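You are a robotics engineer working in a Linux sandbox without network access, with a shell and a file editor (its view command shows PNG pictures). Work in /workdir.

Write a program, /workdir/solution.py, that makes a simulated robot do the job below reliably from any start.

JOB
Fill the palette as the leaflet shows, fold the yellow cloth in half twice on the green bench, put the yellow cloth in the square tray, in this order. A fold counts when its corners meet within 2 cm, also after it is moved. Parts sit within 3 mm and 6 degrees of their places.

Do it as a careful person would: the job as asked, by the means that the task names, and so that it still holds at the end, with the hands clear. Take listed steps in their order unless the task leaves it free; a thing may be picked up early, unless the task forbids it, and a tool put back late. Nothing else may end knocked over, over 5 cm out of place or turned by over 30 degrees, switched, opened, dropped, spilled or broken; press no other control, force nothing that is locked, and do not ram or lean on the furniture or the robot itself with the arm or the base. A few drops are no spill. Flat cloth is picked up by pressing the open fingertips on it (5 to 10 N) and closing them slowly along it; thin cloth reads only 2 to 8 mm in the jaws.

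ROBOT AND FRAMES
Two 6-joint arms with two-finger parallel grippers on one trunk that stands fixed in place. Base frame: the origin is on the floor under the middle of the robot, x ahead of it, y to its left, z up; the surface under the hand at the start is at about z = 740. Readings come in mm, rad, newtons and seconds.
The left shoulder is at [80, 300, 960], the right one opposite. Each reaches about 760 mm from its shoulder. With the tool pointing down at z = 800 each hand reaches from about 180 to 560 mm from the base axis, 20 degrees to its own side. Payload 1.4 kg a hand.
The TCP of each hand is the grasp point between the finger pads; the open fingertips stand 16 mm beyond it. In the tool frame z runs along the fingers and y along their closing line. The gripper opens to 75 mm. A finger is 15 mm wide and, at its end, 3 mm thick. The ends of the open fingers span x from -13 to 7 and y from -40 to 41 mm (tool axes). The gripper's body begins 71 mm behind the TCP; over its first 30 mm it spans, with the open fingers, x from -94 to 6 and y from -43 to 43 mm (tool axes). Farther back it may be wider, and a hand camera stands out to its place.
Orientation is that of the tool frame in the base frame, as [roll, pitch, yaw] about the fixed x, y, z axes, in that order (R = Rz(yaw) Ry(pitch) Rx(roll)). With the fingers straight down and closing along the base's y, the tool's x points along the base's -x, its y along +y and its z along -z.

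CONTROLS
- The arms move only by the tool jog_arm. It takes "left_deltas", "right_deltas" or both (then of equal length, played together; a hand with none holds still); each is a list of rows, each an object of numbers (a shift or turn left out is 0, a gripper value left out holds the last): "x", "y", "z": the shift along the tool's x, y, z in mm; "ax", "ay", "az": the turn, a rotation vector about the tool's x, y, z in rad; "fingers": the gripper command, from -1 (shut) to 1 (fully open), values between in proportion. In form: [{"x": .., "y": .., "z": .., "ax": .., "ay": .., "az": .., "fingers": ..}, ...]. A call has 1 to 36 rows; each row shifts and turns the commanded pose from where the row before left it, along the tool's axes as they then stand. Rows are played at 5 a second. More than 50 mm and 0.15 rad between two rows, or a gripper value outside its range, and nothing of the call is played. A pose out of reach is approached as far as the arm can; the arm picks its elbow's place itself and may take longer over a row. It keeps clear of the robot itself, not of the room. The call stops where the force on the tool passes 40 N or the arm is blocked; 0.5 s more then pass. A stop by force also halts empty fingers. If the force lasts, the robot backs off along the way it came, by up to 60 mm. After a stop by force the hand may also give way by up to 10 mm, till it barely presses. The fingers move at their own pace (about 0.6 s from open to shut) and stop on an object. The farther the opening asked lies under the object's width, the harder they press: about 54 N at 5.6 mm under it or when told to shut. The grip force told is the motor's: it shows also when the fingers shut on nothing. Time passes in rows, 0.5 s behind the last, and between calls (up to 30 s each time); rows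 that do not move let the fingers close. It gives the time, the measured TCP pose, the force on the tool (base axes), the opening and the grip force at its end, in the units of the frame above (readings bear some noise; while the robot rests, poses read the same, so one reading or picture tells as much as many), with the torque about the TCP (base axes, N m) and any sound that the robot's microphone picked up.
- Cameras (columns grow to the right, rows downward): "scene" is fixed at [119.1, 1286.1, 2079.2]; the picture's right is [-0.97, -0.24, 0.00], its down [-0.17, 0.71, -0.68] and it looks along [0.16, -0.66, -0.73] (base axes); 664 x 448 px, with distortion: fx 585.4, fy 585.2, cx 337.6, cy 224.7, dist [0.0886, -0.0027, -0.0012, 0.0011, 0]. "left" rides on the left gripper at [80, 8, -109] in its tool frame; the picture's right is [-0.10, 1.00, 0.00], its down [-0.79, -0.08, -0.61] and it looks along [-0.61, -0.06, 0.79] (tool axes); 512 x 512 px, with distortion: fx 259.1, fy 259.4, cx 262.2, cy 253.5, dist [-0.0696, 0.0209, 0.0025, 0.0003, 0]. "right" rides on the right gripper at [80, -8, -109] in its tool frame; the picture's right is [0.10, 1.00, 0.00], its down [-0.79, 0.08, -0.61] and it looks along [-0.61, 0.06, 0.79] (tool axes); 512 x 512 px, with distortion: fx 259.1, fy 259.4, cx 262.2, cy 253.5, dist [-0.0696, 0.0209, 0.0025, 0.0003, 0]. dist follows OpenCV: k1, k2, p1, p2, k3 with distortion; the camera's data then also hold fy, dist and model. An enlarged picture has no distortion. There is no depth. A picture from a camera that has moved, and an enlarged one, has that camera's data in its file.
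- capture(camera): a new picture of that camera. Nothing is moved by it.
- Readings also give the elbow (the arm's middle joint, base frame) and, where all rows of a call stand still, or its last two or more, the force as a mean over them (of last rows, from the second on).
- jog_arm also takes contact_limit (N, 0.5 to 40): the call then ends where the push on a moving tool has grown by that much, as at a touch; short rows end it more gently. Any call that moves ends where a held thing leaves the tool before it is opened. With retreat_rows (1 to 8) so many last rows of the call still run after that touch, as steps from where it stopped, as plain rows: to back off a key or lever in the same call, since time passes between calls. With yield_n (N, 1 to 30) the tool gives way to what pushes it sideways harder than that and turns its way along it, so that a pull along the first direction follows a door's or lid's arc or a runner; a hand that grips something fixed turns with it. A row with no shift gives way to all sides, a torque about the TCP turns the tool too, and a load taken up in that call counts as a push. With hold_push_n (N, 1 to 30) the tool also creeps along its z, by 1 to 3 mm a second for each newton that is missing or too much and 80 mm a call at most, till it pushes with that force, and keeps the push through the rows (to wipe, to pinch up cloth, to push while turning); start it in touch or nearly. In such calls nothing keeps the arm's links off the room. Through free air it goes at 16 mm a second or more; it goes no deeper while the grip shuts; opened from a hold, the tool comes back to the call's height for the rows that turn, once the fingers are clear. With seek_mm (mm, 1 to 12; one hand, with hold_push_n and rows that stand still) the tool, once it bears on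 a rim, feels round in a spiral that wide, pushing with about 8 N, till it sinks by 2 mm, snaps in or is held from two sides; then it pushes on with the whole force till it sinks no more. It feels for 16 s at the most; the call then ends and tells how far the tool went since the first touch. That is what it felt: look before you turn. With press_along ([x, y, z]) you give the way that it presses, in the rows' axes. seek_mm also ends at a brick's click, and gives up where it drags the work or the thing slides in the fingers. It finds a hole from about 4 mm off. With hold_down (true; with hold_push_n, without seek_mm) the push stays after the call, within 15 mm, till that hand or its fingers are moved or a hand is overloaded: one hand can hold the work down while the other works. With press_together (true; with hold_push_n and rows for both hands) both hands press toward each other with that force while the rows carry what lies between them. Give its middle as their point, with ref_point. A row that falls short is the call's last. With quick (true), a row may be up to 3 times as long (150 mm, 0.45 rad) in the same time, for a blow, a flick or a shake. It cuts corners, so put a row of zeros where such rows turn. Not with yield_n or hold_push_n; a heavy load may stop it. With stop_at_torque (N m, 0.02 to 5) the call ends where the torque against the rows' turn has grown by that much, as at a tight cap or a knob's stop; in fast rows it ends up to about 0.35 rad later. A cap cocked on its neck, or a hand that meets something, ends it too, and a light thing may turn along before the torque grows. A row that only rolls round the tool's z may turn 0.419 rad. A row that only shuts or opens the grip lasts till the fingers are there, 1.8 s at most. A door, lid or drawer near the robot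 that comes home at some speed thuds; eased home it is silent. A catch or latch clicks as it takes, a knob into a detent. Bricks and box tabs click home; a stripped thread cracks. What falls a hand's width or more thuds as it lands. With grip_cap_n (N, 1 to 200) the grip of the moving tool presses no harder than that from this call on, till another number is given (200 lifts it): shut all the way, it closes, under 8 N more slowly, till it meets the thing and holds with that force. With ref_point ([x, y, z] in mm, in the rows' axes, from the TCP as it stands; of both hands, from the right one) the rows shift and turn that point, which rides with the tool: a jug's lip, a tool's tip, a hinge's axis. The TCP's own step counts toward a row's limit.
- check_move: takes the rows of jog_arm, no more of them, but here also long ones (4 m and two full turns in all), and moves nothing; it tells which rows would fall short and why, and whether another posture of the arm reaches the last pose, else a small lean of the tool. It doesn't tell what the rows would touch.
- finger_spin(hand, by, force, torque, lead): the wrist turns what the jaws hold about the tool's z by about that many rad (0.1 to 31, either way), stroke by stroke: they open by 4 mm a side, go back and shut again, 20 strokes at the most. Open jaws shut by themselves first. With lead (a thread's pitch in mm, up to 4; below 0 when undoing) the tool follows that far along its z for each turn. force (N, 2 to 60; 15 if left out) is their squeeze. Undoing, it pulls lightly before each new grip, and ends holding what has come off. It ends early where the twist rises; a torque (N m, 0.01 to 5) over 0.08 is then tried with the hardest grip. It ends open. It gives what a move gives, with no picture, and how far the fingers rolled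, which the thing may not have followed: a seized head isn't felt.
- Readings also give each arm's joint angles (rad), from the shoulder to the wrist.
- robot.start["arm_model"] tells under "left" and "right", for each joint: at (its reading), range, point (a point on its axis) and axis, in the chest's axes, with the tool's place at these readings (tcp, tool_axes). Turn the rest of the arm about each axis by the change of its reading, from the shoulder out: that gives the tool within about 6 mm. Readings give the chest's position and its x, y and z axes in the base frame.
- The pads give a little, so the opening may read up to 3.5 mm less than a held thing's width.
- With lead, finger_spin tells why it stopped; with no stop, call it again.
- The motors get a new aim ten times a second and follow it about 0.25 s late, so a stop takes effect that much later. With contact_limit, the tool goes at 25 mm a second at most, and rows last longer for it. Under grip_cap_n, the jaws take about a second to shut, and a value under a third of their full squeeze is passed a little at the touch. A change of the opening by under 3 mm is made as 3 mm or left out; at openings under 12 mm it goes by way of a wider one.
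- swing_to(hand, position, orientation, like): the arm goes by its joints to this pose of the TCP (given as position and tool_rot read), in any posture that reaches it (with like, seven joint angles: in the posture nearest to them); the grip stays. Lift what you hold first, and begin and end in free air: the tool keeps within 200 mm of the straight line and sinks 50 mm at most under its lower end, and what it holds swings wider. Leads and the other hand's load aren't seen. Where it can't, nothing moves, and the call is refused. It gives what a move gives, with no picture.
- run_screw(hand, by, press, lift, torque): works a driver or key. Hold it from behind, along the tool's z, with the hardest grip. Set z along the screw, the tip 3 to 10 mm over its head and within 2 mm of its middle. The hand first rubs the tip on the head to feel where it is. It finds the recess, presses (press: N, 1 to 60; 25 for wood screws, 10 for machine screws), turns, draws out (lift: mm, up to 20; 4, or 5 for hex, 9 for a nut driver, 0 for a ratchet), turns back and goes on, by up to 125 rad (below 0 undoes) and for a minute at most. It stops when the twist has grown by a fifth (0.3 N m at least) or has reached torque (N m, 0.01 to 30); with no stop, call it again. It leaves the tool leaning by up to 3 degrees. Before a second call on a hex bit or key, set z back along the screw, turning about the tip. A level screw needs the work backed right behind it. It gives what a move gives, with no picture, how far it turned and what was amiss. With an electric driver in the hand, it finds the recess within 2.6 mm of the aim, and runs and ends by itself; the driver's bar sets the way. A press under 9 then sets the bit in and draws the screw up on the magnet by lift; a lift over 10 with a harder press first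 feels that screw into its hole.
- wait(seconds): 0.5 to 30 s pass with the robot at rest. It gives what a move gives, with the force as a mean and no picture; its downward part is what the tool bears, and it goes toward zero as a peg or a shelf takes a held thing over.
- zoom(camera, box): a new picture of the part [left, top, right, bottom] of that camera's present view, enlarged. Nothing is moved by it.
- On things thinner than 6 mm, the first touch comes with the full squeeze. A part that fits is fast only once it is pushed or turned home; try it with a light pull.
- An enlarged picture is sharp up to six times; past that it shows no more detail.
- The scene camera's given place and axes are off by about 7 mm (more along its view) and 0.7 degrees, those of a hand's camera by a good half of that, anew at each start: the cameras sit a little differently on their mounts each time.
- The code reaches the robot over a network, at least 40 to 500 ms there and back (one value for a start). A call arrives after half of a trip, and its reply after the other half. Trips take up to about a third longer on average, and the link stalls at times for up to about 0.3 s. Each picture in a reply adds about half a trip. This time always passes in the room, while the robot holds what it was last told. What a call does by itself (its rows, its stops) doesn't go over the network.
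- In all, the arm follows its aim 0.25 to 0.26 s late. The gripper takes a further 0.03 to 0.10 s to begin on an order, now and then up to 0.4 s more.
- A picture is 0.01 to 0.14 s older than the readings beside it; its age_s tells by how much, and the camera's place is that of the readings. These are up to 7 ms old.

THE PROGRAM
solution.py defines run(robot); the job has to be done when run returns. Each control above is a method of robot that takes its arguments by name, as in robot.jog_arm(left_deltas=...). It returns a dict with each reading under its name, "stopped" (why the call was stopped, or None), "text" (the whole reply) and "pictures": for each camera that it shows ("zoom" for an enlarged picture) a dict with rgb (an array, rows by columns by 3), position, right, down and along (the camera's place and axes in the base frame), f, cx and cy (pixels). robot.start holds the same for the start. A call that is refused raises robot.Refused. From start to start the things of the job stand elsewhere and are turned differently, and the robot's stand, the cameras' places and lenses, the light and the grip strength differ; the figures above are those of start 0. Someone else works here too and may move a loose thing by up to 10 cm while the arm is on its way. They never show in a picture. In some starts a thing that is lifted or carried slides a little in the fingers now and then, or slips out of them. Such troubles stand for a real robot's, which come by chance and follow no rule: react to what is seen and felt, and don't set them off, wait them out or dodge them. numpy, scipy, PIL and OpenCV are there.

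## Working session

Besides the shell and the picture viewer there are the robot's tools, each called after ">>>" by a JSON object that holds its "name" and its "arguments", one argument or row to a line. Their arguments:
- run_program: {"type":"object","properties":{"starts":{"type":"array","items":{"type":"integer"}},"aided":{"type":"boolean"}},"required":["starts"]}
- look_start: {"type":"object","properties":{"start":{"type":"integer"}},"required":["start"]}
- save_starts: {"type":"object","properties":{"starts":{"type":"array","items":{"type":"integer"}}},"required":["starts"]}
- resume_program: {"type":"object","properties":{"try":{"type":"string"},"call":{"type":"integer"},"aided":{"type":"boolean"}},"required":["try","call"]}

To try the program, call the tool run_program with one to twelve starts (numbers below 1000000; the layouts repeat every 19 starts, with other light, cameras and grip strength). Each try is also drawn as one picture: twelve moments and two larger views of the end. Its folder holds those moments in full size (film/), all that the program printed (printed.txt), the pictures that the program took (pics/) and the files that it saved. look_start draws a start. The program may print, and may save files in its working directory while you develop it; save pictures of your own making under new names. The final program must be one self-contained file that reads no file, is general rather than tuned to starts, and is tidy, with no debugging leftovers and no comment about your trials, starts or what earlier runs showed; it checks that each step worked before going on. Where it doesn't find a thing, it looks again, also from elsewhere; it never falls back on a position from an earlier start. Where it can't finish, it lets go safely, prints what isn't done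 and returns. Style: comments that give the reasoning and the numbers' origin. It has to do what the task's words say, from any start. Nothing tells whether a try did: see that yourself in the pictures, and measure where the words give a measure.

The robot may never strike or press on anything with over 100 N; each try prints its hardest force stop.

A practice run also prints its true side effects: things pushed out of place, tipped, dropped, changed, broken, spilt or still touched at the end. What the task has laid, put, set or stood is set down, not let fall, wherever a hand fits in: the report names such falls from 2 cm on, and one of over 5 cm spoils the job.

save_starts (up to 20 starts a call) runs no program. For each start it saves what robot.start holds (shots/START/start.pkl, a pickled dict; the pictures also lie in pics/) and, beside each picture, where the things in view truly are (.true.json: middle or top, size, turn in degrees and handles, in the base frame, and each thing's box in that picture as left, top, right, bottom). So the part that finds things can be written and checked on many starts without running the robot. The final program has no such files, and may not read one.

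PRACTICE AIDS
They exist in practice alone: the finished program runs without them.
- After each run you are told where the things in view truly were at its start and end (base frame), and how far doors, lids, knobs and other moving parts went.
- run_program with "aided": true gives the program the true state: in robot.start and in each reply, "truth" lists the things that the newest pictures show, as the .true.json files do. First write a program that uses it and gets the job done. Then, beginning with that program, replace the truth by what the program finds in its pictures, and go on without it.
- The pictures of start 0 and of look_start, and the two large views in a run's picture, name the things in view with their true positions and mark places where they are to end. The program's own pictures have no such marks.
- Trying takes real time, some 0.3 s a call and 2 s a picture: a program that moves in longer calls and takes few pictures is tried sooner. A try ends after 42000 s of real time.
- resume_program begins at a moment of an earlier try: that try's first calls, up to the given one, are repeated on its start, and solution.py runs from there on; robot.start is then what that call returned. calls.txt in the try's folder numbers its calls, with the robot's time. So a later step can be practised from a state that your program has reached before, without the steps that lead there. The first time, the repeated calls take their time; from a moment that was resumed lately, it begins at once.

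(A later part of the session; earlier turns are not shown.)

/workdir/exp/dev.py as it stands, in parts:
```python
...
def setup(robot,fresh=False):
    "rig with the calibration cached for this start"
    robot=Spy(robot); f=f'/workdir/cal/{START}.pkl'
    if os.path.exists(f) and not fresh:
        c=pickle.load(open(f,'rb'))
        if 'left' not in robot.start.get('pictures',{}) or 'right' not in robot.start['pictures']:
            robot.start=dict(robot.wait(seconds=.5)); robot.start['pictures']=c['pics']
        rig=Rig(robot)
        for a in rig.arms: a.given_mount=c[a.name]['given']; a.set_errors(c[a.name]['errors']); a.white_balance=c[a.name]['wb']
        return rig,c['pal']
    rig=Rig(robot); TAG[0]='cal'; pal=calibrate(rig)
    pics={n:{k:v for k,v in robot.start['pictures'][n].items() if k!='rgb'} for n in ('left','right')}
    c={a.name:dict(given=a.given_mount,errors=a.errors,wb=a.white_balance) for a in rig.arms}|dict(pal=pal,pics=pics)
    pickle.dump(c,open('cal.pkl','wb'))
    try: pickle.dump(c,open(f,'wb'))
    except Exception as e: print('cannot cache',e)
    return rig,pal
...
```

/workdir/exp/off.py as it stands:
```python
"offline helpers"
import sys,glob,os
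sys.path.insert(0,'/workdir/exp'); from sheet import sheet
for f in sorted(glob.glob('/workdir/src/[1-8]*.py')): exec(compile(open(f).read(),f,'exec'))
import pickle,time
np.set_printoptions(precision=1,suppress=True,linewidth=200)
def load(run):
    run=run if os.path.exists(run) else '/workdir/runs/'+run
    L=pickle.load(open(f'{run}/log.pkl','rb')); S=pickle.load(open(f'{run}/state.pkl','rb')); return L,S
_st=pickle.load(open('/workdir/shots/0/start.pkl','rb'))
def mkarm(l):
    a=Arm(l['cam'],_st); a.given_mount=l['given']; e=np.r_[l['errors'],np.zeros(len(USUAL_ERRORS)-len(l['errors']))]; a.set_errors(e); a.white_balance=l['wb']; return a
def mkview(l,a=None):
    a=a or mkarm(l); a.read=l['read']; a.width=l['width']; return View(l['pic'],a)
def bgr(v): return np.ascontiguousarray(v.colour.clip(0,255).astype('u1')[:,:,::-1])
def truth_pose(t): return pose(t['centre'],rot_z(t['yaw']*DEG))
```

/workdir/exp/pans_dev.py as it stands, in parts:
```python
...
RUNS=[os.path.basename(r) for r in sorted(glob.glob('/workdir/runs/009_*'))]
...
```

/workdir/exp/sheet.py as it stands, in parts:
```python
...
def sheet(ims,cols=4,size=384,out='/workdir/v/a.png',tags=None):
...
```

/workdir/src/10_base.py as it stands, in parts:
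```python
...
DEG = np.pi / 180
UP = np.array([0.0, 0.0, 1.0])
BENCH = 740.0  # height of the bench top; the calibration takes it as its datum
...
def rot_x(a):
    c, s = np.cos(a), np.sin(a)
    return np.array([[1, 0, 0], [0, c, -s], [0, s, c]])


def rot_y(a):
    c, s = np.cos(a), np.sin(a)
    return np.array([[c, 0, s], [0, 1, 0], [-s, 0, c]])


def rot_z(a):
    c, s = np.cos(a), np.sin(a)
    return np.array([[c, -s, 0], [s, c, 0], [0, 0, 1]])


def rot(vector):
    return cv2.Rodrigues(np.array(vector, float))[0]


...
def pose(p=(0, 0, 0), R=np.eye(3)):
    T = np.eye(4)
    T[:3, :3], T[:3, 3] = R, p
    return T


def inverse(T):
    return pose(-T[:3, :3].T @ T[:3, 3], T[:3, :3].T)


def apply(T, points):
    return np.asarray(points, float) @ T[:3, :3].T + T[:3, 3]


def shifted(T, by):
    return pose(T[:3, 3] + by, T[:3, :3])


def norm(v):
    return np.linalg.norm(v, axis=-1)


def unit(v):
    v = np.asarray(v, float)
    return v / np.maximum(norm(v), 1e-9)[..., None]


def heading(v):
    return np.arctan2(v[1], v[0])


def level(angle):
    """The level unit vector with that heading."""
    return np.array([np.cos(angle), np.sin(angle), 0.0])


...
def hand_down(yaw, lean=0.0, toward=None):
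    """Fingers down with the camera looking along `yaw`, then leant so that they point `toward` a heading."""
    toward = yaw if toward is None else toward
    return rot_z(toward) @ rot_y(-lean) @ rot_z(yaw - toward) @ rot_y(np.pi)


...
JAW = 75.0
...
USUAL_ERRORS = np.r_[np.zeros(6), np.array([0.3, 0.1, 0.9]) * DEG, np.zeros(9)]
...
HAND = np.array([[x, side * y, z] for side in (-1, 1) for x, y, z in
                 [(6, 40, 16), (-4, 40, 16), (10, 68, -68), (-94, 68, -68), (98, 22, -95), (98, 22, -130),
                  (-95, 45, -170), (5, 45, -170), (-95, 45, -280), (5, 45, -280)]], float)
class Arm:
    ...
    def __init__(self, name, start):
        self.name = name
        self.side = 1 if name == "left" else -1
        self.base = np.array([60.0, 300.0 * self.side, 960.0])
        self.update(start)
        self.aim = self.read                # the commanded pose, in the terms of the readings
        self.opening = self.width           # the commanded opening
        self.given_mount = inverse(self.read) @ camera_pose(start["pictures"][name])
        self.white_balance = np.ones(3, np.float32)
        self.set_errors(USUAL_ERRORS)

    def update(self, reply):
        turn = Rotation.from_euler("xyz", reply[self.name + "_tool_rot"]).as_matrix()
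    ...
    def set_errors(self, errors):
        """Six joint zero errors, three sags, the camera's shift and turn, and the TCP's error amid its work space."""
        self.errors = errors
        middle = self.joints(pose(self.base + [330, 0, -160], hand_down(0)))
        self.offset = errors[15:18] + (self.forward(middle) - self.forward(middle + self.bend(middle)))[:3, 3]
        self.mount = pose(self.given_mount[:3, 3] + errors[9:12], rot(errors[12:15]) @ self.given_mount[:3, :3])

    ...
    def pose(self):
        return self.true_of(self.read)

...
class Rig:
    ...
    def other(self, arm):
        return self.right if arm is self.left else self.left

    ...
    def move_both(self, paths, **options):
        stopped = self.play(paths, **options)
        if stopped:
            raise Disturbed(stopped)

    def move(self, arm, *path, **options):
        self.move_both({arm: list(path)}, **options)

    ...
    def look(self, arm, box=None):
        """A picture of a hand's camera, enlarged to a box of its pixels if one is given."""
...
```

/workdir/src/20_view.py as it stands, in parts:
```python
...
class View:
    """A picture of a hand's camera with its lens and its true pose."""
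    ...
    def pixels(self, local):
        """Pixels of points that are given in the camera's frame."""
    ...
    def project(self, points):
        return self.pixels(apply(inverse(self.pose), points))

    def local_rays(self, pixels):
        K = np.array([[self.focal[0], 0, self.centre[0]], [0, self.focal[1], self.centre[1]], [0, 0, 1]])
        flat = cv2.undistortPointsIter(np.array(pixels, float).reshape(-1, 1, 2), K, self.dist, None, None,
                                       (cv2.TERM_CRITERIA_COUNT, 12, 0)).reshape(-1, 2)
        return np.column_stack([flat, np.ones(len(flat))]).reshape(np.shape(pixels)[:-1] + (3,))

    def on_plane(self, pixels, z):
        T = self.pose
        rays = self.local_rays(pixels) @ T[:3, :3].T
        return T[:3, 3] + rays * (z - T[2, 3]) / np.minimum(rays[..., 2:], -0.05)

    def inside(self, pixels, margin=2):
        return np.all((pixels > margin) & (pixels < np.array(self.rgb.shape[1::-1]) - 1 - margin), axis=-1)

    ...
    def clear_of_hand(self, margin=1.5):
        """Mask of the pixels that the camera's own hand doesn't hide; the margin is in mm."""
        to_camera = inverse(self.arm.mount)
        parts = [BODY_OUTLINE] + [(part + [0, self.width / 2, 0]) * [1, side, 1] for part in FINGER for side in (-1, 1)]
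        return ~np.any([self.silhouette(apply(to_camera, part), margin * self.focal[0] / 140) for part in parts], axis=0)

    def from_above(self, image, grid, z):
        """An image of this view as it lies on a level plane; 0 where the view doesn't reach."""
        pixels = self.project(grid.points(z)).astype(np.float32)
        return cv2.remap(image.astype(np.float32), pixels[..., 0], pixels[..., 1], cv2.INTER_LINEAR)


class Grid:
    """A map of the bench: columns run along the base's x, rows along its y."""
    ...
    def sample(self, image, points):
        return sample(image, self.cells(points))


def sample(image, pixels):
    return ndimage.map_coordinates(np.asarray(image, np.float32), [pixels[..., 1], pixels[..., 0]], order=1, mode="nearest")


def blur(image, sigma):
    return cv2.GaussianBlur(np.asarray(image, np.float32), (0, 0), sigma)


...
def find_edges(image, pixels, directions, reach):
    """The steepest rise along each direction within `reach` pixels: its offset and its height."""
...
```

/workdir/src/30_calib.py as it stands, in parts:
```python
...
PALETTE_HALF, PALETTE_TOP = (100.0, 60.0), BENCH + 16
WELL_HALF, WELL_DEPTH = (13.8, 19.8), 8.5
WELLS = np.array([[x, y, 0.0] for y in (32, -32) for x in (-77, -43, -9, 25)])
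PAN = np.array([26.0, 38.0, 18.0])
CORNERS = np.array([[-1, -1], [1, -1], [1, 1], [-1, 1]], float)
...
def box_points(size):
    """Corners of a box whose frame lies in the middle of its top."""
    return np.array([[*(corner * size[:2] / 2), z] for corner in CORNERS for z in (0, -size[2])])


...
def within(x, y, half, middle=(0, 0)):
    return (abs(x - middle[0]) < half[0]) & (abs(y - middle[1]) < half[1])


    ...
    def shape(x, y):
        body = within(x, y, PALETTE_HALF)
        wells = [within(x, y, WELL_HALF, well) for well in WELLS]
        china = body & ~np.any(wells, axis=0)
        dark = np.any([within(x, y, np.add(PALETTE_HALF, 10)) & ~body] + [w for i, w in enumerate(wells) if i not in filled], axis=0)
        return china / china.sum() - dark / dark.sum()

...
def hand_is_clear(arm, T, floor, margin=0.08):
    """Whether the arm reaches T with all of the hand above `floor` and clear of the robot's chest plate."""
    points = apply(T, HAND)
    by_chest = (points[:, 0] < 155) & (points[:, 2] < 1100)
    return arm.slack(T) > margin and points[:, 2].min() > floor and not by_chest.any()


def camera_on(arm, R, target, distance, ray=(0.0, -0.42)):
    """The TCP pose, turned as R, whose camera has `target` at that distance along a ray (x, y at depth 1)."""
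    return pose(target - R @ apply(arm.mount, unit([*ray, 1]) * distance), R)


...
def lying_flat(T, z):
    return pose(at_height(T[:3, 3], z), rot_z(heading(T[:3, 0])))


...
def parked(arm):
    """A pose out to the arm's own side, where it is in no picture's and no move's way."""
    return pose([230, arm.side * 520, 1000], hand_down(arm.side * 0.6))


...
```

```bash
cd /workdir; cat > src/35_bench.py <<'E'


# ------------------------------------------------------------------ the bench

# Under white light the bench has a hue of 85 to 110 degrees and a saturation near 0.18; board
# and tray have 30 to 35 and 0.4 to 0.55, the cloth 37 to 50 (60 in a glare) and 0.6 or more.
TIPS = np.array([1.0, 0.0, 16.0])  # the middle of the fingertips' ends, in tool axes


def hue_and_saturation(colour):
    hsv = cv2.cvtColor(np.asarray(colour, np.float32).reshape(-1, 1, 3), cv2.COLOR_RGB2HSV).reshape(np.shape(colour))
    return hsv[..., 0], hsv[..., 1]


def materials(view):
    """Masks of the bench's green, of wood and of the cloth's yellow."""
    hue, saturation = hue_and_saturation(blur(view.colour, 0.7))
    clear = view.clear_of_hand()
    green = (hue > 62) & (hue < 135) & (saturation > 0.085) & (saturation < 0.32)
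    yellow = (hue < 64) & (saturation > np.interp(hue, [33, 38, 50], [1.0, 0.55, 0.38]))
    wood = (hue > 27) & (hue < 42) & (saturation > 0.25) & (saturation < 0.66) & ~yellow
    return green & clear, wood & clear, yellow & clear


def depth_inside(mask, cell):
    """How far (mm) each cell of a mask lies from its edge."""
    return cv2.distanceTransform(mask.astype(np.uint8), cv2.DIST_L2, cv2.DIST_MASK_PRECISE) * cell


def largest_part(mask):
    labels, count = ndimage.label(mask)
    return labels == np.bincount(labels.ravel(), minlength=2)[1:].argmax() + 1


def on_tips(point, R):
    """The TCP pose that puts the fingertips at a point."""
    return pose(point - R @ TIPS, R)


def tips_of(T):
    return apply(T, TIPS)


class Bench:
    """Maps of the bench, from pictures that both hands take from high above it."""

    grid = Grid((100, -600), (860, 760), 3.0)

    def __init__(self, views):
        self.views, grid = views, self.grid
        layers = np.zeros((5,) + grid.shape, bool)
        for view in views:
            green, wood, yellow = materials(view)
            # At half a pan's height, whatever shows bench or board behind it in any view is free air.
            for index, (mask, height) in enumerate([(green, 0), (wood, 9), (yellow, 5), (green | wood, 14), (view.clear_of_hand(), 14)]):
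                layers[index] |= view.from_above(mask, grid, BENCH + height) > 0.5
        green, self.wood, yellow, self.free, self.seen = layers
        self.bare = ndimage.binary_opening(green, iterations=2)
        self.cloth = largest_part(ndimage.binary_opening(yellow & ~green, iterations=2))
        # The leaflet and the shelves hide the bench behind them: in each row it ends at its last
        # green cell. Closing over 80 mm bridges the gaps where a pan stands right before the leaflet.
        x = grid.points(0)[..., 0]
        self.near = np.percentile(np.where(self.bare, x, np.inf).min(1)[self.bare.any(1)], 30)
        self.far = ndimage.grey_closing(np.where(self.bare | self.cloth, x, 0).max(1), size=27)
        self.far = ndimage.minimum_filter1d(self.far, 15)
        self.top = (x > self.near) & (x < self.far[:, None])

    def has_room(self, points):
        """Whether points are clear of what stands at the back; the leaflet leans back by 0.73 mm a mm."""
        far = np.interp(points[:, 1], self.grid.low[1] + np.arange(len(self.far)) * self.grid.cell, self.far)
        return np.all(points[:, 0] < np.maximum(far, 450) + 0.6 * (points[:, 2] - BENCH))

    def allows(self, arm, T, floor=BENCH + 30, margin=0.05):
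        """Whether the arm reaches T, with the hand's body above `floor` and all of the hand in free room."""
        points = apply(T, HAND)
        return (points[HAND[:, 2] < 0, 2].min() > floor and hand_is_clear(arm, T, BENCH - 25, margin)
                and self.has_room(points[HAND[:, 2] < 0]))

    def distance(self, mask, points):
        return self.grid.sample(depth_inside(~mask, self.grid.cell), points)


def survey(rig):
    """Looks over the whole bench with both hands, near to far, and parks them."""
    views = []
    rig.move_both({arm: [above(arm)] for arm in rig.arms}, opening=JAW)
    for x, z, lean in ((250, 1020, 0.0), (380, 1000, 0.15), (460, 1020, 0.42)):
        rig.move_both({arm: [pose([x, y, z], hand_down(0, lean))] for arm, y in zip(rig.arms, (330, -180))})
        views += [rig.look(arm) for arm in rig.arms]
    rig.move(rig.right, parked(rig.right))
    return Bench(views)


def above(arm, height=BENCH + 130):
    """The present pose, raised till the fingertips are at a height; far out it also draws back."""
    T = shifted(arm.goal, UP * max(0, height - tips_of(arm.goal)[2]))
    while arm.slack(T) < 0.02 and norm(T[:2, 3] - arm.base[:2]) > 300:
        T = shifted(T, -5 * level(heading(T[:3, 3] - arm.base)))
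    return T if arm.slack(T) >= 0 else arm.goal


def zoom_on(rig, arm, point, span):
    """An enlarged picture that is `span` mm wide at a point, or as near to it as the camera's field goes."""
    local = apply(inverse(arm.pose @ arm.mount), point)
    half = np.clip(span / 2 * arm.lens.focal[0] / norm(local), 43, 255)
    middle = np.clip(arm.lens.pixels(local), half, 512 - half)
    return rig.look(arm, [*(middle - half), *(middle + half)])


def look_down_on(rig, bench, arm, point, distance, span, turn=0.0):
    """An enlarged picture of a point from as steeply above as the arm gets, or None."""
    outward = heading(point - arm.base)
    for lean in np.arange(0, 0.9, 0.08):
        for yaw in (turn, turn + 0.9, turn - 0.9, 1.7, -1.7):
            T = camera_on(arm, hand_down(outward + yaw, lean, outward), point, distance, (0, -0.55))
            if tips_of(T)[2] > BENCH + 70 and bench.allows(arm, T, BENCH + 90):
                rig.move(arm, above(arm, min(tips_of(T)[2], BENCH + 100)), T)
                return zoom_on(rig, arm, point, span)
    return None
E
python3 - <<'E'
import re
p='/workdir/src/10_base.py'; s=open(p).read()
s=s.replace('''        self.white_balance = np.ones(3, np.float32)
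        self.set_errors(USUAL_ERRORS)
''','''        self.white_balance = np.ones(3, np.float32)
        self.set_errors(USUAL_ERRORS)
        self.lens = View(start["pictures"][name], self)
''')
open(p,'w').write(s)
p='/workdir/exp/dev.py'; s=open(p).read()
s=s.replace("robot.start['pictures']=c['pics']","robot.start['pictures']={n:dict(p,rgb=np.zeros((512,512,3),'u1')) for n,p in c['pics'].items()}")
open(p,'w').write(s)
E
cat > src/40_pans.py <<'E'


# ------------------------------------------------------------------ finding the pans

# What the leaflet shows: the wells' colours in the order of WELLS (the far row first, each row
# ending at the mixing dishes), and the order of its numbered steps.
WELL_COLOURS = ["yellow", "orange", "red", "purple", "blue", "green", "brown", "black"]
STEPS = ["orange", "yellow", "purple", "red", "green", "blue", "black", "brown"]
# A pan's frame lies in the middle of its top, which is a slab of paint inside a white rim.
PAINT_HALF = np.array([11.4, 17.4])
PAINT = box_points(np.r_[2 * PAINT_HALF, 1.0])
SHELL = box_points(PAN - UP) - UP
MIDDLE = -UP * PAN / 2
# The paints under white light: hue in degrees, and saturation. Brown is a dark orange.
PAINTS = {"red": (0, 0.70), "orange": (23, 0.66), "yellow": (52, 0.75),
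          "green": (130, 0.48), "blue": (226, 0.66), "purple": (280, 0.52)}


class Pan:
    """A pan's pose, its paint's hue and brightness; without a hue, only its white shell was seen."""

    def __init__(self, T, hue=None, shade=0.0):
        self.pose, self.hue, self.shade = T, hue, shade
        self.middle = apply(T, MIDDLE)
        self.standing = int(np.abs(T[2, :3]).argmax())  # which of its axes is the upright one
        self.up = T[:3, self.standing] * np.sign(T[2, self.standing])
        self.upright = T[2, 2] > 0.75

    def gap(self, points):
        """How far the nearest of some points is from the pan."""
        return norm(np.maximum(np.abs(apply(inverse(self.pose), points) - MIDDLE) - PAN / 2, 0)).min()


def hue_of(colour):
    return "orange" if colour == "brown" else colour


def paint_masks(view):
    """Masks that may hold a paint, with its hue's name; the limits vary, since the light does."""
    colour = blur(view.colour, 0.8)
    hue, saturation = hue_and_saturation(colour)
    for name, (middle, usual) in PAINTS.items():
        in_hue = np.abs((hue - middle + 180) % 360 - 180) < (18 if middle > 90 else 11)
        for share in (0.5, 0.7, 0.85):
            yield name, in_hue & (saturation > share * usual)
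    grey = np.ptp(colour, axis=2) < 8 + 0.06 * colour[..., 1]
    for limit in (60, 85, 115, 150):
        yield "black", grey & (colour[..., 1] < limit)


def hull_outline(contour):
    """Evenly spaced points on a contour's convex hull, and their outward normals."""
    hull = cv2.convexHull(contour)[:, 0].astype(float)
    closed = np.vstack([hull, hull[:1]])
    run = np.r_[0, np.cumsum(norm(np.diff(closed, axis=0)))]
    points = np.column_stack([np.interp(np.linspace(0, run[-1], 80, endpoint=False), run, closed[:, k]) for k in (0, 1)])
    outward = unit(np.roll(points, -2, axis=0) - np.roll(points, 2, axis=0))[:, ::-1] * [1, -1]
    return points, outward * np.sign(((points - points.mean(0)) * outward).sum(1))[:, None]


def outline_misses(view, T, model, outline):
    """How far (mm) points of an outline lie outside that of a convex body at T in the camera's frame."""
    corners = view.pixels(apply(T, model))
    corners = corners[cv2.convexHull(corners.astype(np.float32), returnPoints=False)[:, 0]]
    outward = unit(np.roll(corners, -1, axis=0) - corners)[:, ::-1] * [1, -1]
    return (outline @ outward.T - (corners * outward).sum(1)).max(1) * T[2, 3] / view.focal[0]


def fit_outline(view, guess, model, outline, free=(0, 1, 2, 3, 4, 5)):
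    """The pose (base frame) at which a body has that outline, and the mean miss in mm.

    `free` tells which of its shifts along and turns about x, y and z are unknown.
    """
    to_camera = inverse(view.pose)

    def moved(x):
        change = np.eye(6)[:, free] @ (x - 100)  # the offset keeps the solver's probing steps at a micron
        return pose(guess[:3, 3] + change[:3], rot(change[3:] / 20) @ guess[:3, :3])

    fit = least_squares(lambda x: outline_misses(view, to_camera @ moved(x), model, outline), np.full(len(free), 100.0),
                        loss="soft_l1", f_scale=0.15, diff_step=1e-5, max_nfev=40)
    return moved(fit.x), np.minimum(np.abs(fit.fun), 2).mean()


def paint_pose(view, outline):
    """The pose of the pan whose paint has that outline, and the mean miss."""
    quad = cv2.convexHull(outline.astype(np.float32))
    for slack in np.arange(0.01, 0.2, 0.01):
        corners = cv2.approxPolyDP(quad, slack * cv2.arcLength(quad, True), True)[:, 0]
        if len(corners) <= 4:
            break
    if len(corners) != 4:
        return None, np.inf
    # Which sides are the long ones, and which way the face slopes, is settled by the best fit.
    guesses = []
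    for first in (0, 1):
        rays = view.local_rays(np.roll(corners[::-1], first, axis=0))[:, :2].copy()
        flat = np.column_stack([CORNERS * PAINT_HALF, np.zeros(4)])
        for turn, shift in zip(*cv2.solvePnPGeneric(flat, rays, np.eye(3), None, flags=cv2.SOLVEPNP_IPPE)[1:3]):
            if np.isfinite(turn).all():
                guesses.append(view.pose @ pose(shift[:, 0], rot(turn[:, 0])))
        guesses += [lying_flat(T, T[2, 3]) for T in guesses[-1:]]
    return min((fit_outline(view, T, PAINT, outline) for T in guesses), key=lambda fit: fit[1], default=(None, np.inf))


def pans_in(view, near=None, within=np.inf):
    """The pans whose whole paint shows in an enlarged picture; only those `within` mm of a point if one is given."""
    clear, found = view.clear_of_hand(0), []
    height = BENCH + 25 if near is None else near[2]
    for name, mask in paint_masks(view):
        mask = cv2.morphologyEx(mask.astype(np.uint8), cv2.MORPH_OPEN, np.ones((3, 3), np.uint8))
        for contour in cv2.findContours(mask, cv2.RETR_LIST, cv2.CHAIN_APPROX_NONE)[0]:
            area, middle = cv2.contourArea(contour), contour[:, 0].mean(0)
            if area < 300 or area < 0.9 * cv2.contourArea(cv2.convexHull(contour)) or not view.inside(contour[:, 0]).all():
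                continue
            place = view.on_plane(middle, height)
            scale = view.focal[0] / apply(inverse(view.pose), place)[2]  # pixels a mm
            if not 150 < area / scale ** 2 < 1500 or not sample(clear & (mask > 0), middle[None])[0]:
                continue
            if near is not None and norm(place - near) > within:
                continue
            if any(norm(middle - view.project(pan.pose[:3, 3])) < 6 * scale for pan in found):
                continue
            inner = np.median(view.colour[cv2.drawContours(np.zeros_like(mask), [contour], 0, 1, -1) > 0], axis=0)
            outline, outward = hull_outline(contour)
            outline += outward * find_edges(blur(norm(view.colour - inner), 0.6), outline, outward, max(2.0, 0.8 * scale))[0][:, None]
            white = np.percentile(sample(view.colour.min(2), outline + outward * 0.9 * scale), 75)
            if white > 1.3 * inner.min():
                T, miss = paint_pose(view, outline)
                # A whole paint fits to 0.06 mm; one that is partly hidden misses by twice that or more.
                if miss < 0.12 and BENCH - 6 < apply(T, SHELL)[:, 2].min() < height + 15:
                    found.append(Pan(T, name, inner.max() / white))
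    return found


def white_shell(view, near):
    """The pan at a place that shows no paint, taken to face away from the camera; or None."""
    colour = blur(view.colour, 0.8)
    ground = np.any(materials(view), axis=0)
    pale = view.clear_of_hand() & ~ndimage.binary_opening(ground, iterations=2) & (hue_and_saturation(colour)[1] < 0.2)
    pale = cv2.morphologyEx(pale.astype(np.uint8), cv2.MORPH_OPEN, np.ones((9, 9), np.uint8))
    scale = view.focal[0] / apply(inverse(view.pose), near)[2]
    fits = []
    for contour in cv2.findContours(pale, cv2.RETR_EXTERNAL, cv2.CHAIN_APPROX_NONE)[0]:
        outline = contour[::max(1, len(contour) // 80), 0].astype(float)
        if 400 < cv2.contourArea(contour) / scale ** 2 < 2400 and norm(outline.mean(0) - view.project(near)) < 20 * scale:
            # On its side, on its end or upside down; on the bench, the board or the palette.
            for axis, lying in enumerate([rot_y(np.pi / 2), rot_x(np.pi / 2), rot_x(np.pi)]):
                for floor in (0, 9, 16):
                    middle = view.on_plane(outline.mean(0), BENCH + floor + PAN[axis] / 2)
                    guesses = [pose(middle, rot_z(yaw) @ lying) for yaw in np.arange(0, np.pi, 0.2)]
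                    guess = min(guesses, key=lambda T: np.abs(outline_misses(view, inverse(view.pose) @ T, SHELL - MIDDLE, outline)).mean())
                    fits.append(fit_outline(view, guess, SHELL - MIDDLE, outline, (0, 1, 5)))
    T, miss = min(fits, key=lambda fit: fit[1], default=(None, np.inf))
    if miss > 0.6:
        return None
    if T[:3, 2] @ (view.pose[:3, 3] - T[:3, 3]) > 0:
        T = T @ pose(R=rot_x(np.pi))
    return Pan(T @ pose(-MIDDLE))


def seat(palette, colour):
    """The pose of a pan that sits in its well."""
    return palette @ pose(WELLS[WELL_COLOURS.index(colour)] + UP * (PAN[2] - WELL_DEPTH))


def pan_spots(bench, palette):
    """Places where something of a pan's size stands on the bench, the likeliest first."""
    local = apply(inverse(palette), bench.grid.points(PALETTE_TOP))
    known = within(local[..., 0], local[..., 1], np.add(PALETTE_HALF, 4)) | bench.cloth
    depth = depth_inside(bench.seen & bench.top & ~bench.free & ~known, bench.grid.cell)
    depth[depth_inside(depth < 30, bench.grid.cell) < 60] = 0  # far larger than a pan
    points, spots = bench.grid.points(BENCH + 20), []
    while depth.max() > 5.5 and len(spots) < 16:
        cell = np.unravel_index(depth.argmax(), depth.shape)
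        spots.append((abs(depth[cell] - 14), points[cell]))
        depth[norm(points - points[cell]) < 30] = 0
    return [point for _, point in sorted(spots, key=lambda spot: spot[0])]


def loose_pans(rig, bench, palette, count):
    """Looks closely at all that may be a pan, till so many are found."""
    pans = []
    for spot in pan_spots(bench, palette):
        if len(pans) >= count:
            break
        if any(norm(pan.middle - spot) < 26 for pan in pans):
            continue
        shell = None
        for turn in (0.0, 1.3, -1.3):
            view = look_down_on(rig, bench, rig.left, spot, 205, 135, turn)
            if view is None:
                break
            pans += [pan for pan in pans_in(view) if all(norm(pan.middle - other.middle) > 15 for other in pans)]
            if any(norm(pan.middle - spot) < 26 for pan in pans):
                shell = None
                break
            shell = shell or white_shell(view, spot - UP * 6)
            if shell is None:
                break
        if shell is not None:
            pans.append(shell)
    return pans
E
cat > exp/an11.py <<'E'
from pans_dev import *
np.set_printoptions(precision=1)
E=[]
for r in RUNS:
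    V,pal=views(r)
    for v in V:
        if v.tag not in WELL_COLOURS: continue
        t0=time.time(); P=pans_in(v); t=v.truth[v.tag+' paint pan']; c=np.array(t['centre'])
        hit=[p for p in P if norm(p.middle-c)<12]
        for p in P:
            tn=min([k for k in v.truth if 'paint' in k],key=lambda k:norm(p.middle-v.truth[k]['centre'])); u=v.truth[tn]
            e=[*(p.middle-u['centre']),np.arccos(p.pose[2,2])/DEG-u['tilt']]; E.append(e)
            if p.hue!=hue_of(tn.split()[0]) or abs(np.array(e)).max()>4: print('  bad',r,v.index,p.hue,tn,np.array(e))
        s=white_shell(v,c)
        if not hit or s: print(r,v.index,v.tag,t['tilt'],'hit',len(hit),'shell',s and (s.middle-c,s.standing,s.pose[:3,2]),round(time.time()-t0,1))
E=np.array(E); print(len(E),np.median(E,0),E.std(0))
E
cd exp; python3 an11.py
```

```text
009_start1 24 blue 0 hit 0 shell None 0.1
009_start1 25 black 0 hit 0 shell (array([ 2.2, -1.2,  0. ]), 2, array([ 0.,  0., -1.])) 0.9
009_start1 26 orange 0 hit 0 shell None 0.7
009_start1 28 red 0 hit 0 shell None 0.8
009_start1 29 green 0 hit 0 shell None 0.1
009_start1 30 purple 0 hit 0 shell None 1.2
  bad 009_start1 31 orange brown paint pan [20.1  9.3 14.   3.3]
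009_start1 31 brown 0 hit 0 shell None 0.3
009_start10 24 green 0 hit 0 shell None 0.7
009_start10 28 black 0 hit 0 shell (array([11. ,  0.3, -9. ]), 2, array([ 0., -0., -1.])) 1.1
009_start10 29 yellow 90 hit 0 shell None 0.5
009_start13 23 orange 0 hit 0 shell None 0.6
009_start13 24 black 0 hit 0 shell None 0.6
009_start13 28 green 0 hit 0 shell None 0.4
  bad 009_start13 29 orange brown paint pan [-0.1  4.2  0.2  0.9]
009_start13 29 purple 0 hit 0 shell None 0.6
009_start13 30 brown 0 hit 0 shell None 0.3
009_start15 24 orange 0 hit 0 shell None 0.8
009_start15 25 blue 0 hit 0 shell None 0.7
  bad 009_start15 28 red red paint pan [-0.1  4.1  0.8  1.1]
009_start15 28 black 0 hit 1 shell (array([ 4.8,  4.8, -9. ]), 2, array([ 0., -0., -1.])) 0.7
  bad 009_start15 29 yellow yellow paint pan [ 2.3  4.4  2.  -0.3]
  bad 009_start15 31 orange brown paint pan [0.7 5.  1.2 0.6]
009_start15 31 purple 0 hit 0 shell None 1.3
009_start3 24 orange 0 hit 0 shell None 0.8
  bad 009_start3 25 blue blue paint pan [ 5.6  1.2 -0.2 -0.2]
009_start3 27 black 0 hit 1 shell (array([1.5, 2.5, 0. ]), 2, array([ 0.,  0., -1.])) 0.5
009_start3 28 yellow 0 hit 0 shell None 0.3
009_start3 29 green 0 hit 0 shell None 0.9
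009_start3 30 purple 0 hit 0 shell None 1.0
009_start3 31 brown 90 hit 0 shell (array([2.3, 5.3, 0. ]), 0, array([-0.1,  1. ,  0. ])) 0.3
009_start30 24 orange 0 hit 0 shell None 0.7
009_start30 25 blue 0 hit 0 shell None 0.1
009_start30 27 red 0 hit 0 shell None 1.0
009_start30 29 green 0 hit 0 shell None 1.3
009_start30 31 purple 23 hit 0 shell None 0.9
009_start4 25 black 0 hit 0 shell None 0.9
009_start4 27 yellow 0 hit 0 shell None 0.5
  bad 009_start4 28 blue blue paint pan [11.3  1.   8.1  0.2]
009_start4 28 blue 0 hit 0 shell None 0.4
009_start4 29 green 0 hit 0 shell None 0.7
009_start4 30 brown 0 hit 0 shell None 0.5
009_start9 24 orange 0 hit 0 shell None 0.5
  bad 009_start9 26 blue blue paint pan [3.  1.4 1.5 4.1]
009_start9 27 black 0 hit 1 shell (array([6.5, 2.2, 0. ]), 2, array([ 0., -0., -1.])) 0.8
009_start9 28 red 0 hit 0 shell None 0.5
009_start9 30 purple 0 hit 0 shell None 0.7
42 [2.  2.1 1.  0.9] [3.5 2.  2.5 0.9]
```

```bash
cd /workdir/exp; cat > an12.py <<'E'
from pans_dev import *
import off
np.set_printoptions(precision=1)
pp=off.paint_pose
def spy(view,outline):
    T,m=pp(view,outline); print('    ',outline.mean(0),round(m,3),T is not None and (T[:3,3],round(np.arccos(T[2,2])/DEG))); OL.append((outline,T)); return T,m
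off.paint_pose=spy
V,pal=views('009_start1'); ims=[]
for v in V:
    if v.index in (25,26,29,31):
        OL=[]; print(v.index,v.tag,v.truth[v.tag+' paint pan']['centre']); P=pans_in(v); im=bgr(v)
        for ol,T in OL:
            for p in ol: cv2.circle(im,tuple(p.round().astype(int)),1,(255,0,0),-1)
        ims.append(im)
sheet(ims,4,450)
E
python3 an12.py
```

```text
25 black [384.0, 206.0, 749.0]
     [270.6 230.2] 0.0 (array([317.7, 241.9, 936.3]), 79)
     [270.7 230.1] 0.0 (array([318.7, 240.2, 937.5]), 69)
     [270.6 229.9] 0.0 (array([324.2, 207.1, 951.4]), 57)
26 orange [430.0, 285.0, 758.0]
     [297.2 206. ] 0.0 (array([371.1, 265.8, 963.4]), 109)
     [297.2 205.9] 0.0 (array([366.6, 264.7, 960.1]), 78)
     [297.1 206. ] 0.0 (array([361.5, 263.5, 956.3]), 62)
29 green [419.0, 408.0, 758.0]
31 brown [500.0, 474.0, 758.0]
     [345.  287.3] 0.022 (array([519.6, 483.1, 781. ]), 3)
```

View /workdir/v/a.png

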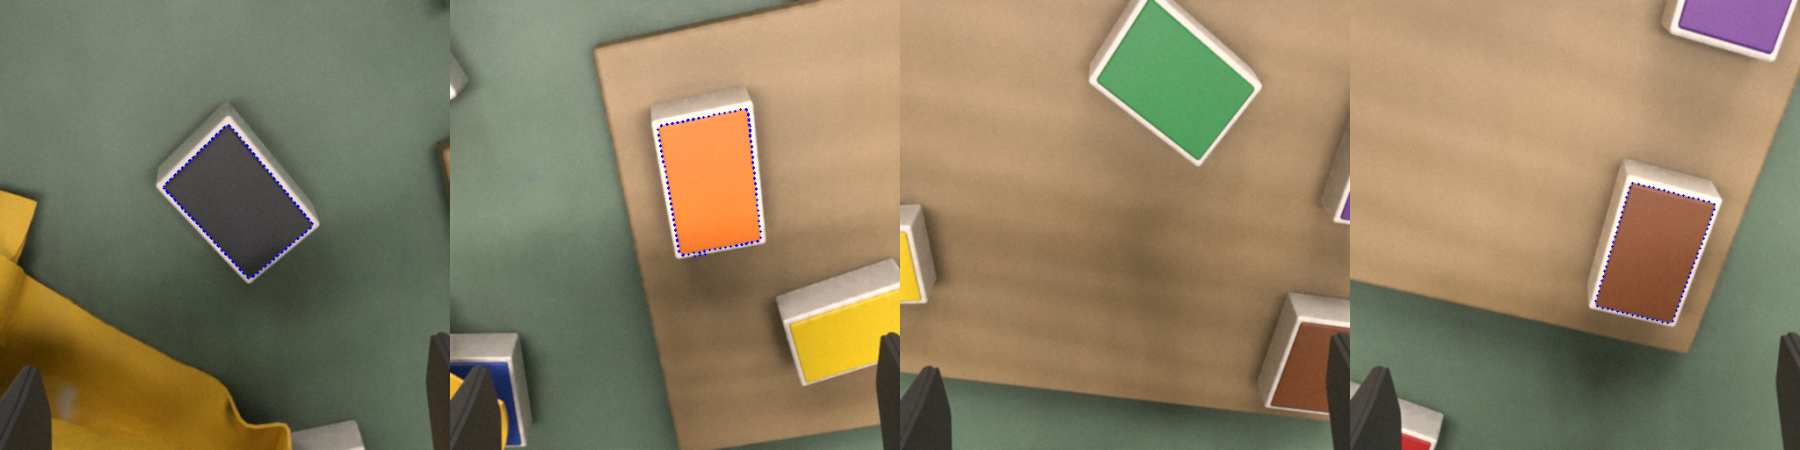

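```bash
cd /workdir; python3 - <<'E'
p='/workdir/src/40_pans.py'; s=open(p).read()
s=s.replace('''    """How far (mm) points of an outline lie outside that of a convex body at T in the camera's frame."""''','''    """How far (pixels) points of an outline lie outside that of a convex body at T in the camera's frame."""''')
s=s.replace('''.sum(1)).max(1) * T[2, 3] / view.focal[0]''','''.sum(1)).max(1)''')
s=s.replace('''    to_camera = inverse(view.pose)

    def moved(x):''','''    to_camera = inverse(view.pose)
    scale = view.focal[0] / max(100.0, apply(to_camera, guess[:3, 3])[2])

    def moved(x):''')
s=s.replace('''outline_misses(view, to_camera @ moved(x), model, outline), np.full(len(free), 100.0),
                        loss''','''outline_misses(view, to_camera @ moved(x), model, outline) / scale,
                        np.full(len(free), 100.0), loss''')
open(p,'w').write(s)
E
cd exp; python3 an11.py
```

```text
009_start1 24 blue 0 hit 0 shell None 0.2
009_start1 25 black 0 hit 1 shell (array([ 2.2, -1.2,  0. ]), 2, array([ 0.,  0., -1.])) 0.5
  bad 009_start1 28 red red paint pan [19.1  6.4 15.1  2.7]
009_start1 28 red 0 hit 0 shell None 0.4
009_start1 29 green 0 hit 0 shell None 0.1
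  bad 009_start1 31 orange brown paint pan [20.1  9.3 14.   3.3]
009_start1 31 brown 0 hit 0 shell None 0.2
009_start10 28 black 0 hit 1 shell (array([11. ,  0.3, -9. ]), 2, array([ 0., -0., -1.])) 0.6
  bad 009_start10 29 red red paint pan [  4.   -0.9  18.2 179. ]
009_start10 29 yellow 90 hit 0 shell None 0.3
  bad 009_start13 27 yellow yellow paint pan [ 1.9  4.2 -1.2  1.7]
  bad 009_start13 29 orange brown paint pan [-0.1  4.2  0.2  0.9]
  bad 009_start13 29 purple purple paint pan [-0.4  4.   1.1  0.7]
009_start15 24 orange 0 hit 0 shell None 0.5
  bad 009_start15 28 red red paint pan [-0.1  4.1  0.8  1.1]
009_start15 28 black 0 hit 1 shell (array([ 4.8,  4.8, -9. ]), 2, array([ 0., -0., -1.])) 0.4
  bad 009_start15 29 yellow yellow paint pan [ 2.3  4.4  2.  -0.3]
  bad 009_start15 31 orange brown paint pan [0.9 5.1 1.  0.7]
  bad 009_start15 31 purple purple paint pan [0.1 4.4 2.2 0.3]
  bad 009_start3 25 blue blue paint pan [ 5.6  1.2 -0.2 -0.2]
009_start3 27 black 0 hit 1 shell (array([1.5, 2.5, 0. ]), 2, array([ 0.,  0., -1.])) 0.4
  bad 009_start3 28 yellow yellow paint pan [7.8 4.1 7.1 2.5]
009_start3 31 brown 90 hit 0 shell (array([2.4, 5.3, 0. ]), 0, array([-0.1,  1. ,  0. ])) 0.3
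009_start30 25 blue 0 hit 0 shell None 0.1
  bad 009_start4 28 blue blue paint pan [11.4  1.   8.   0.3]
009_start4 28 blue 0 hit 0 shell None 0.2
  bad 009_start9 24 orange orange paint pan [3.4 1.  0.5 4.5]
009_start9 27 black 0 hit 1 shell (array([6.5, 2.2, 0. ]), 2, array([ 0., -0., -1.])) 0.6
  bad 009_start9 30 purple purple paint pan [2.4 4.1 2.7 2.5]
72 [1.3 2.2 1.  1. ] [ 3.6  1.9  3.3 20.8]
```

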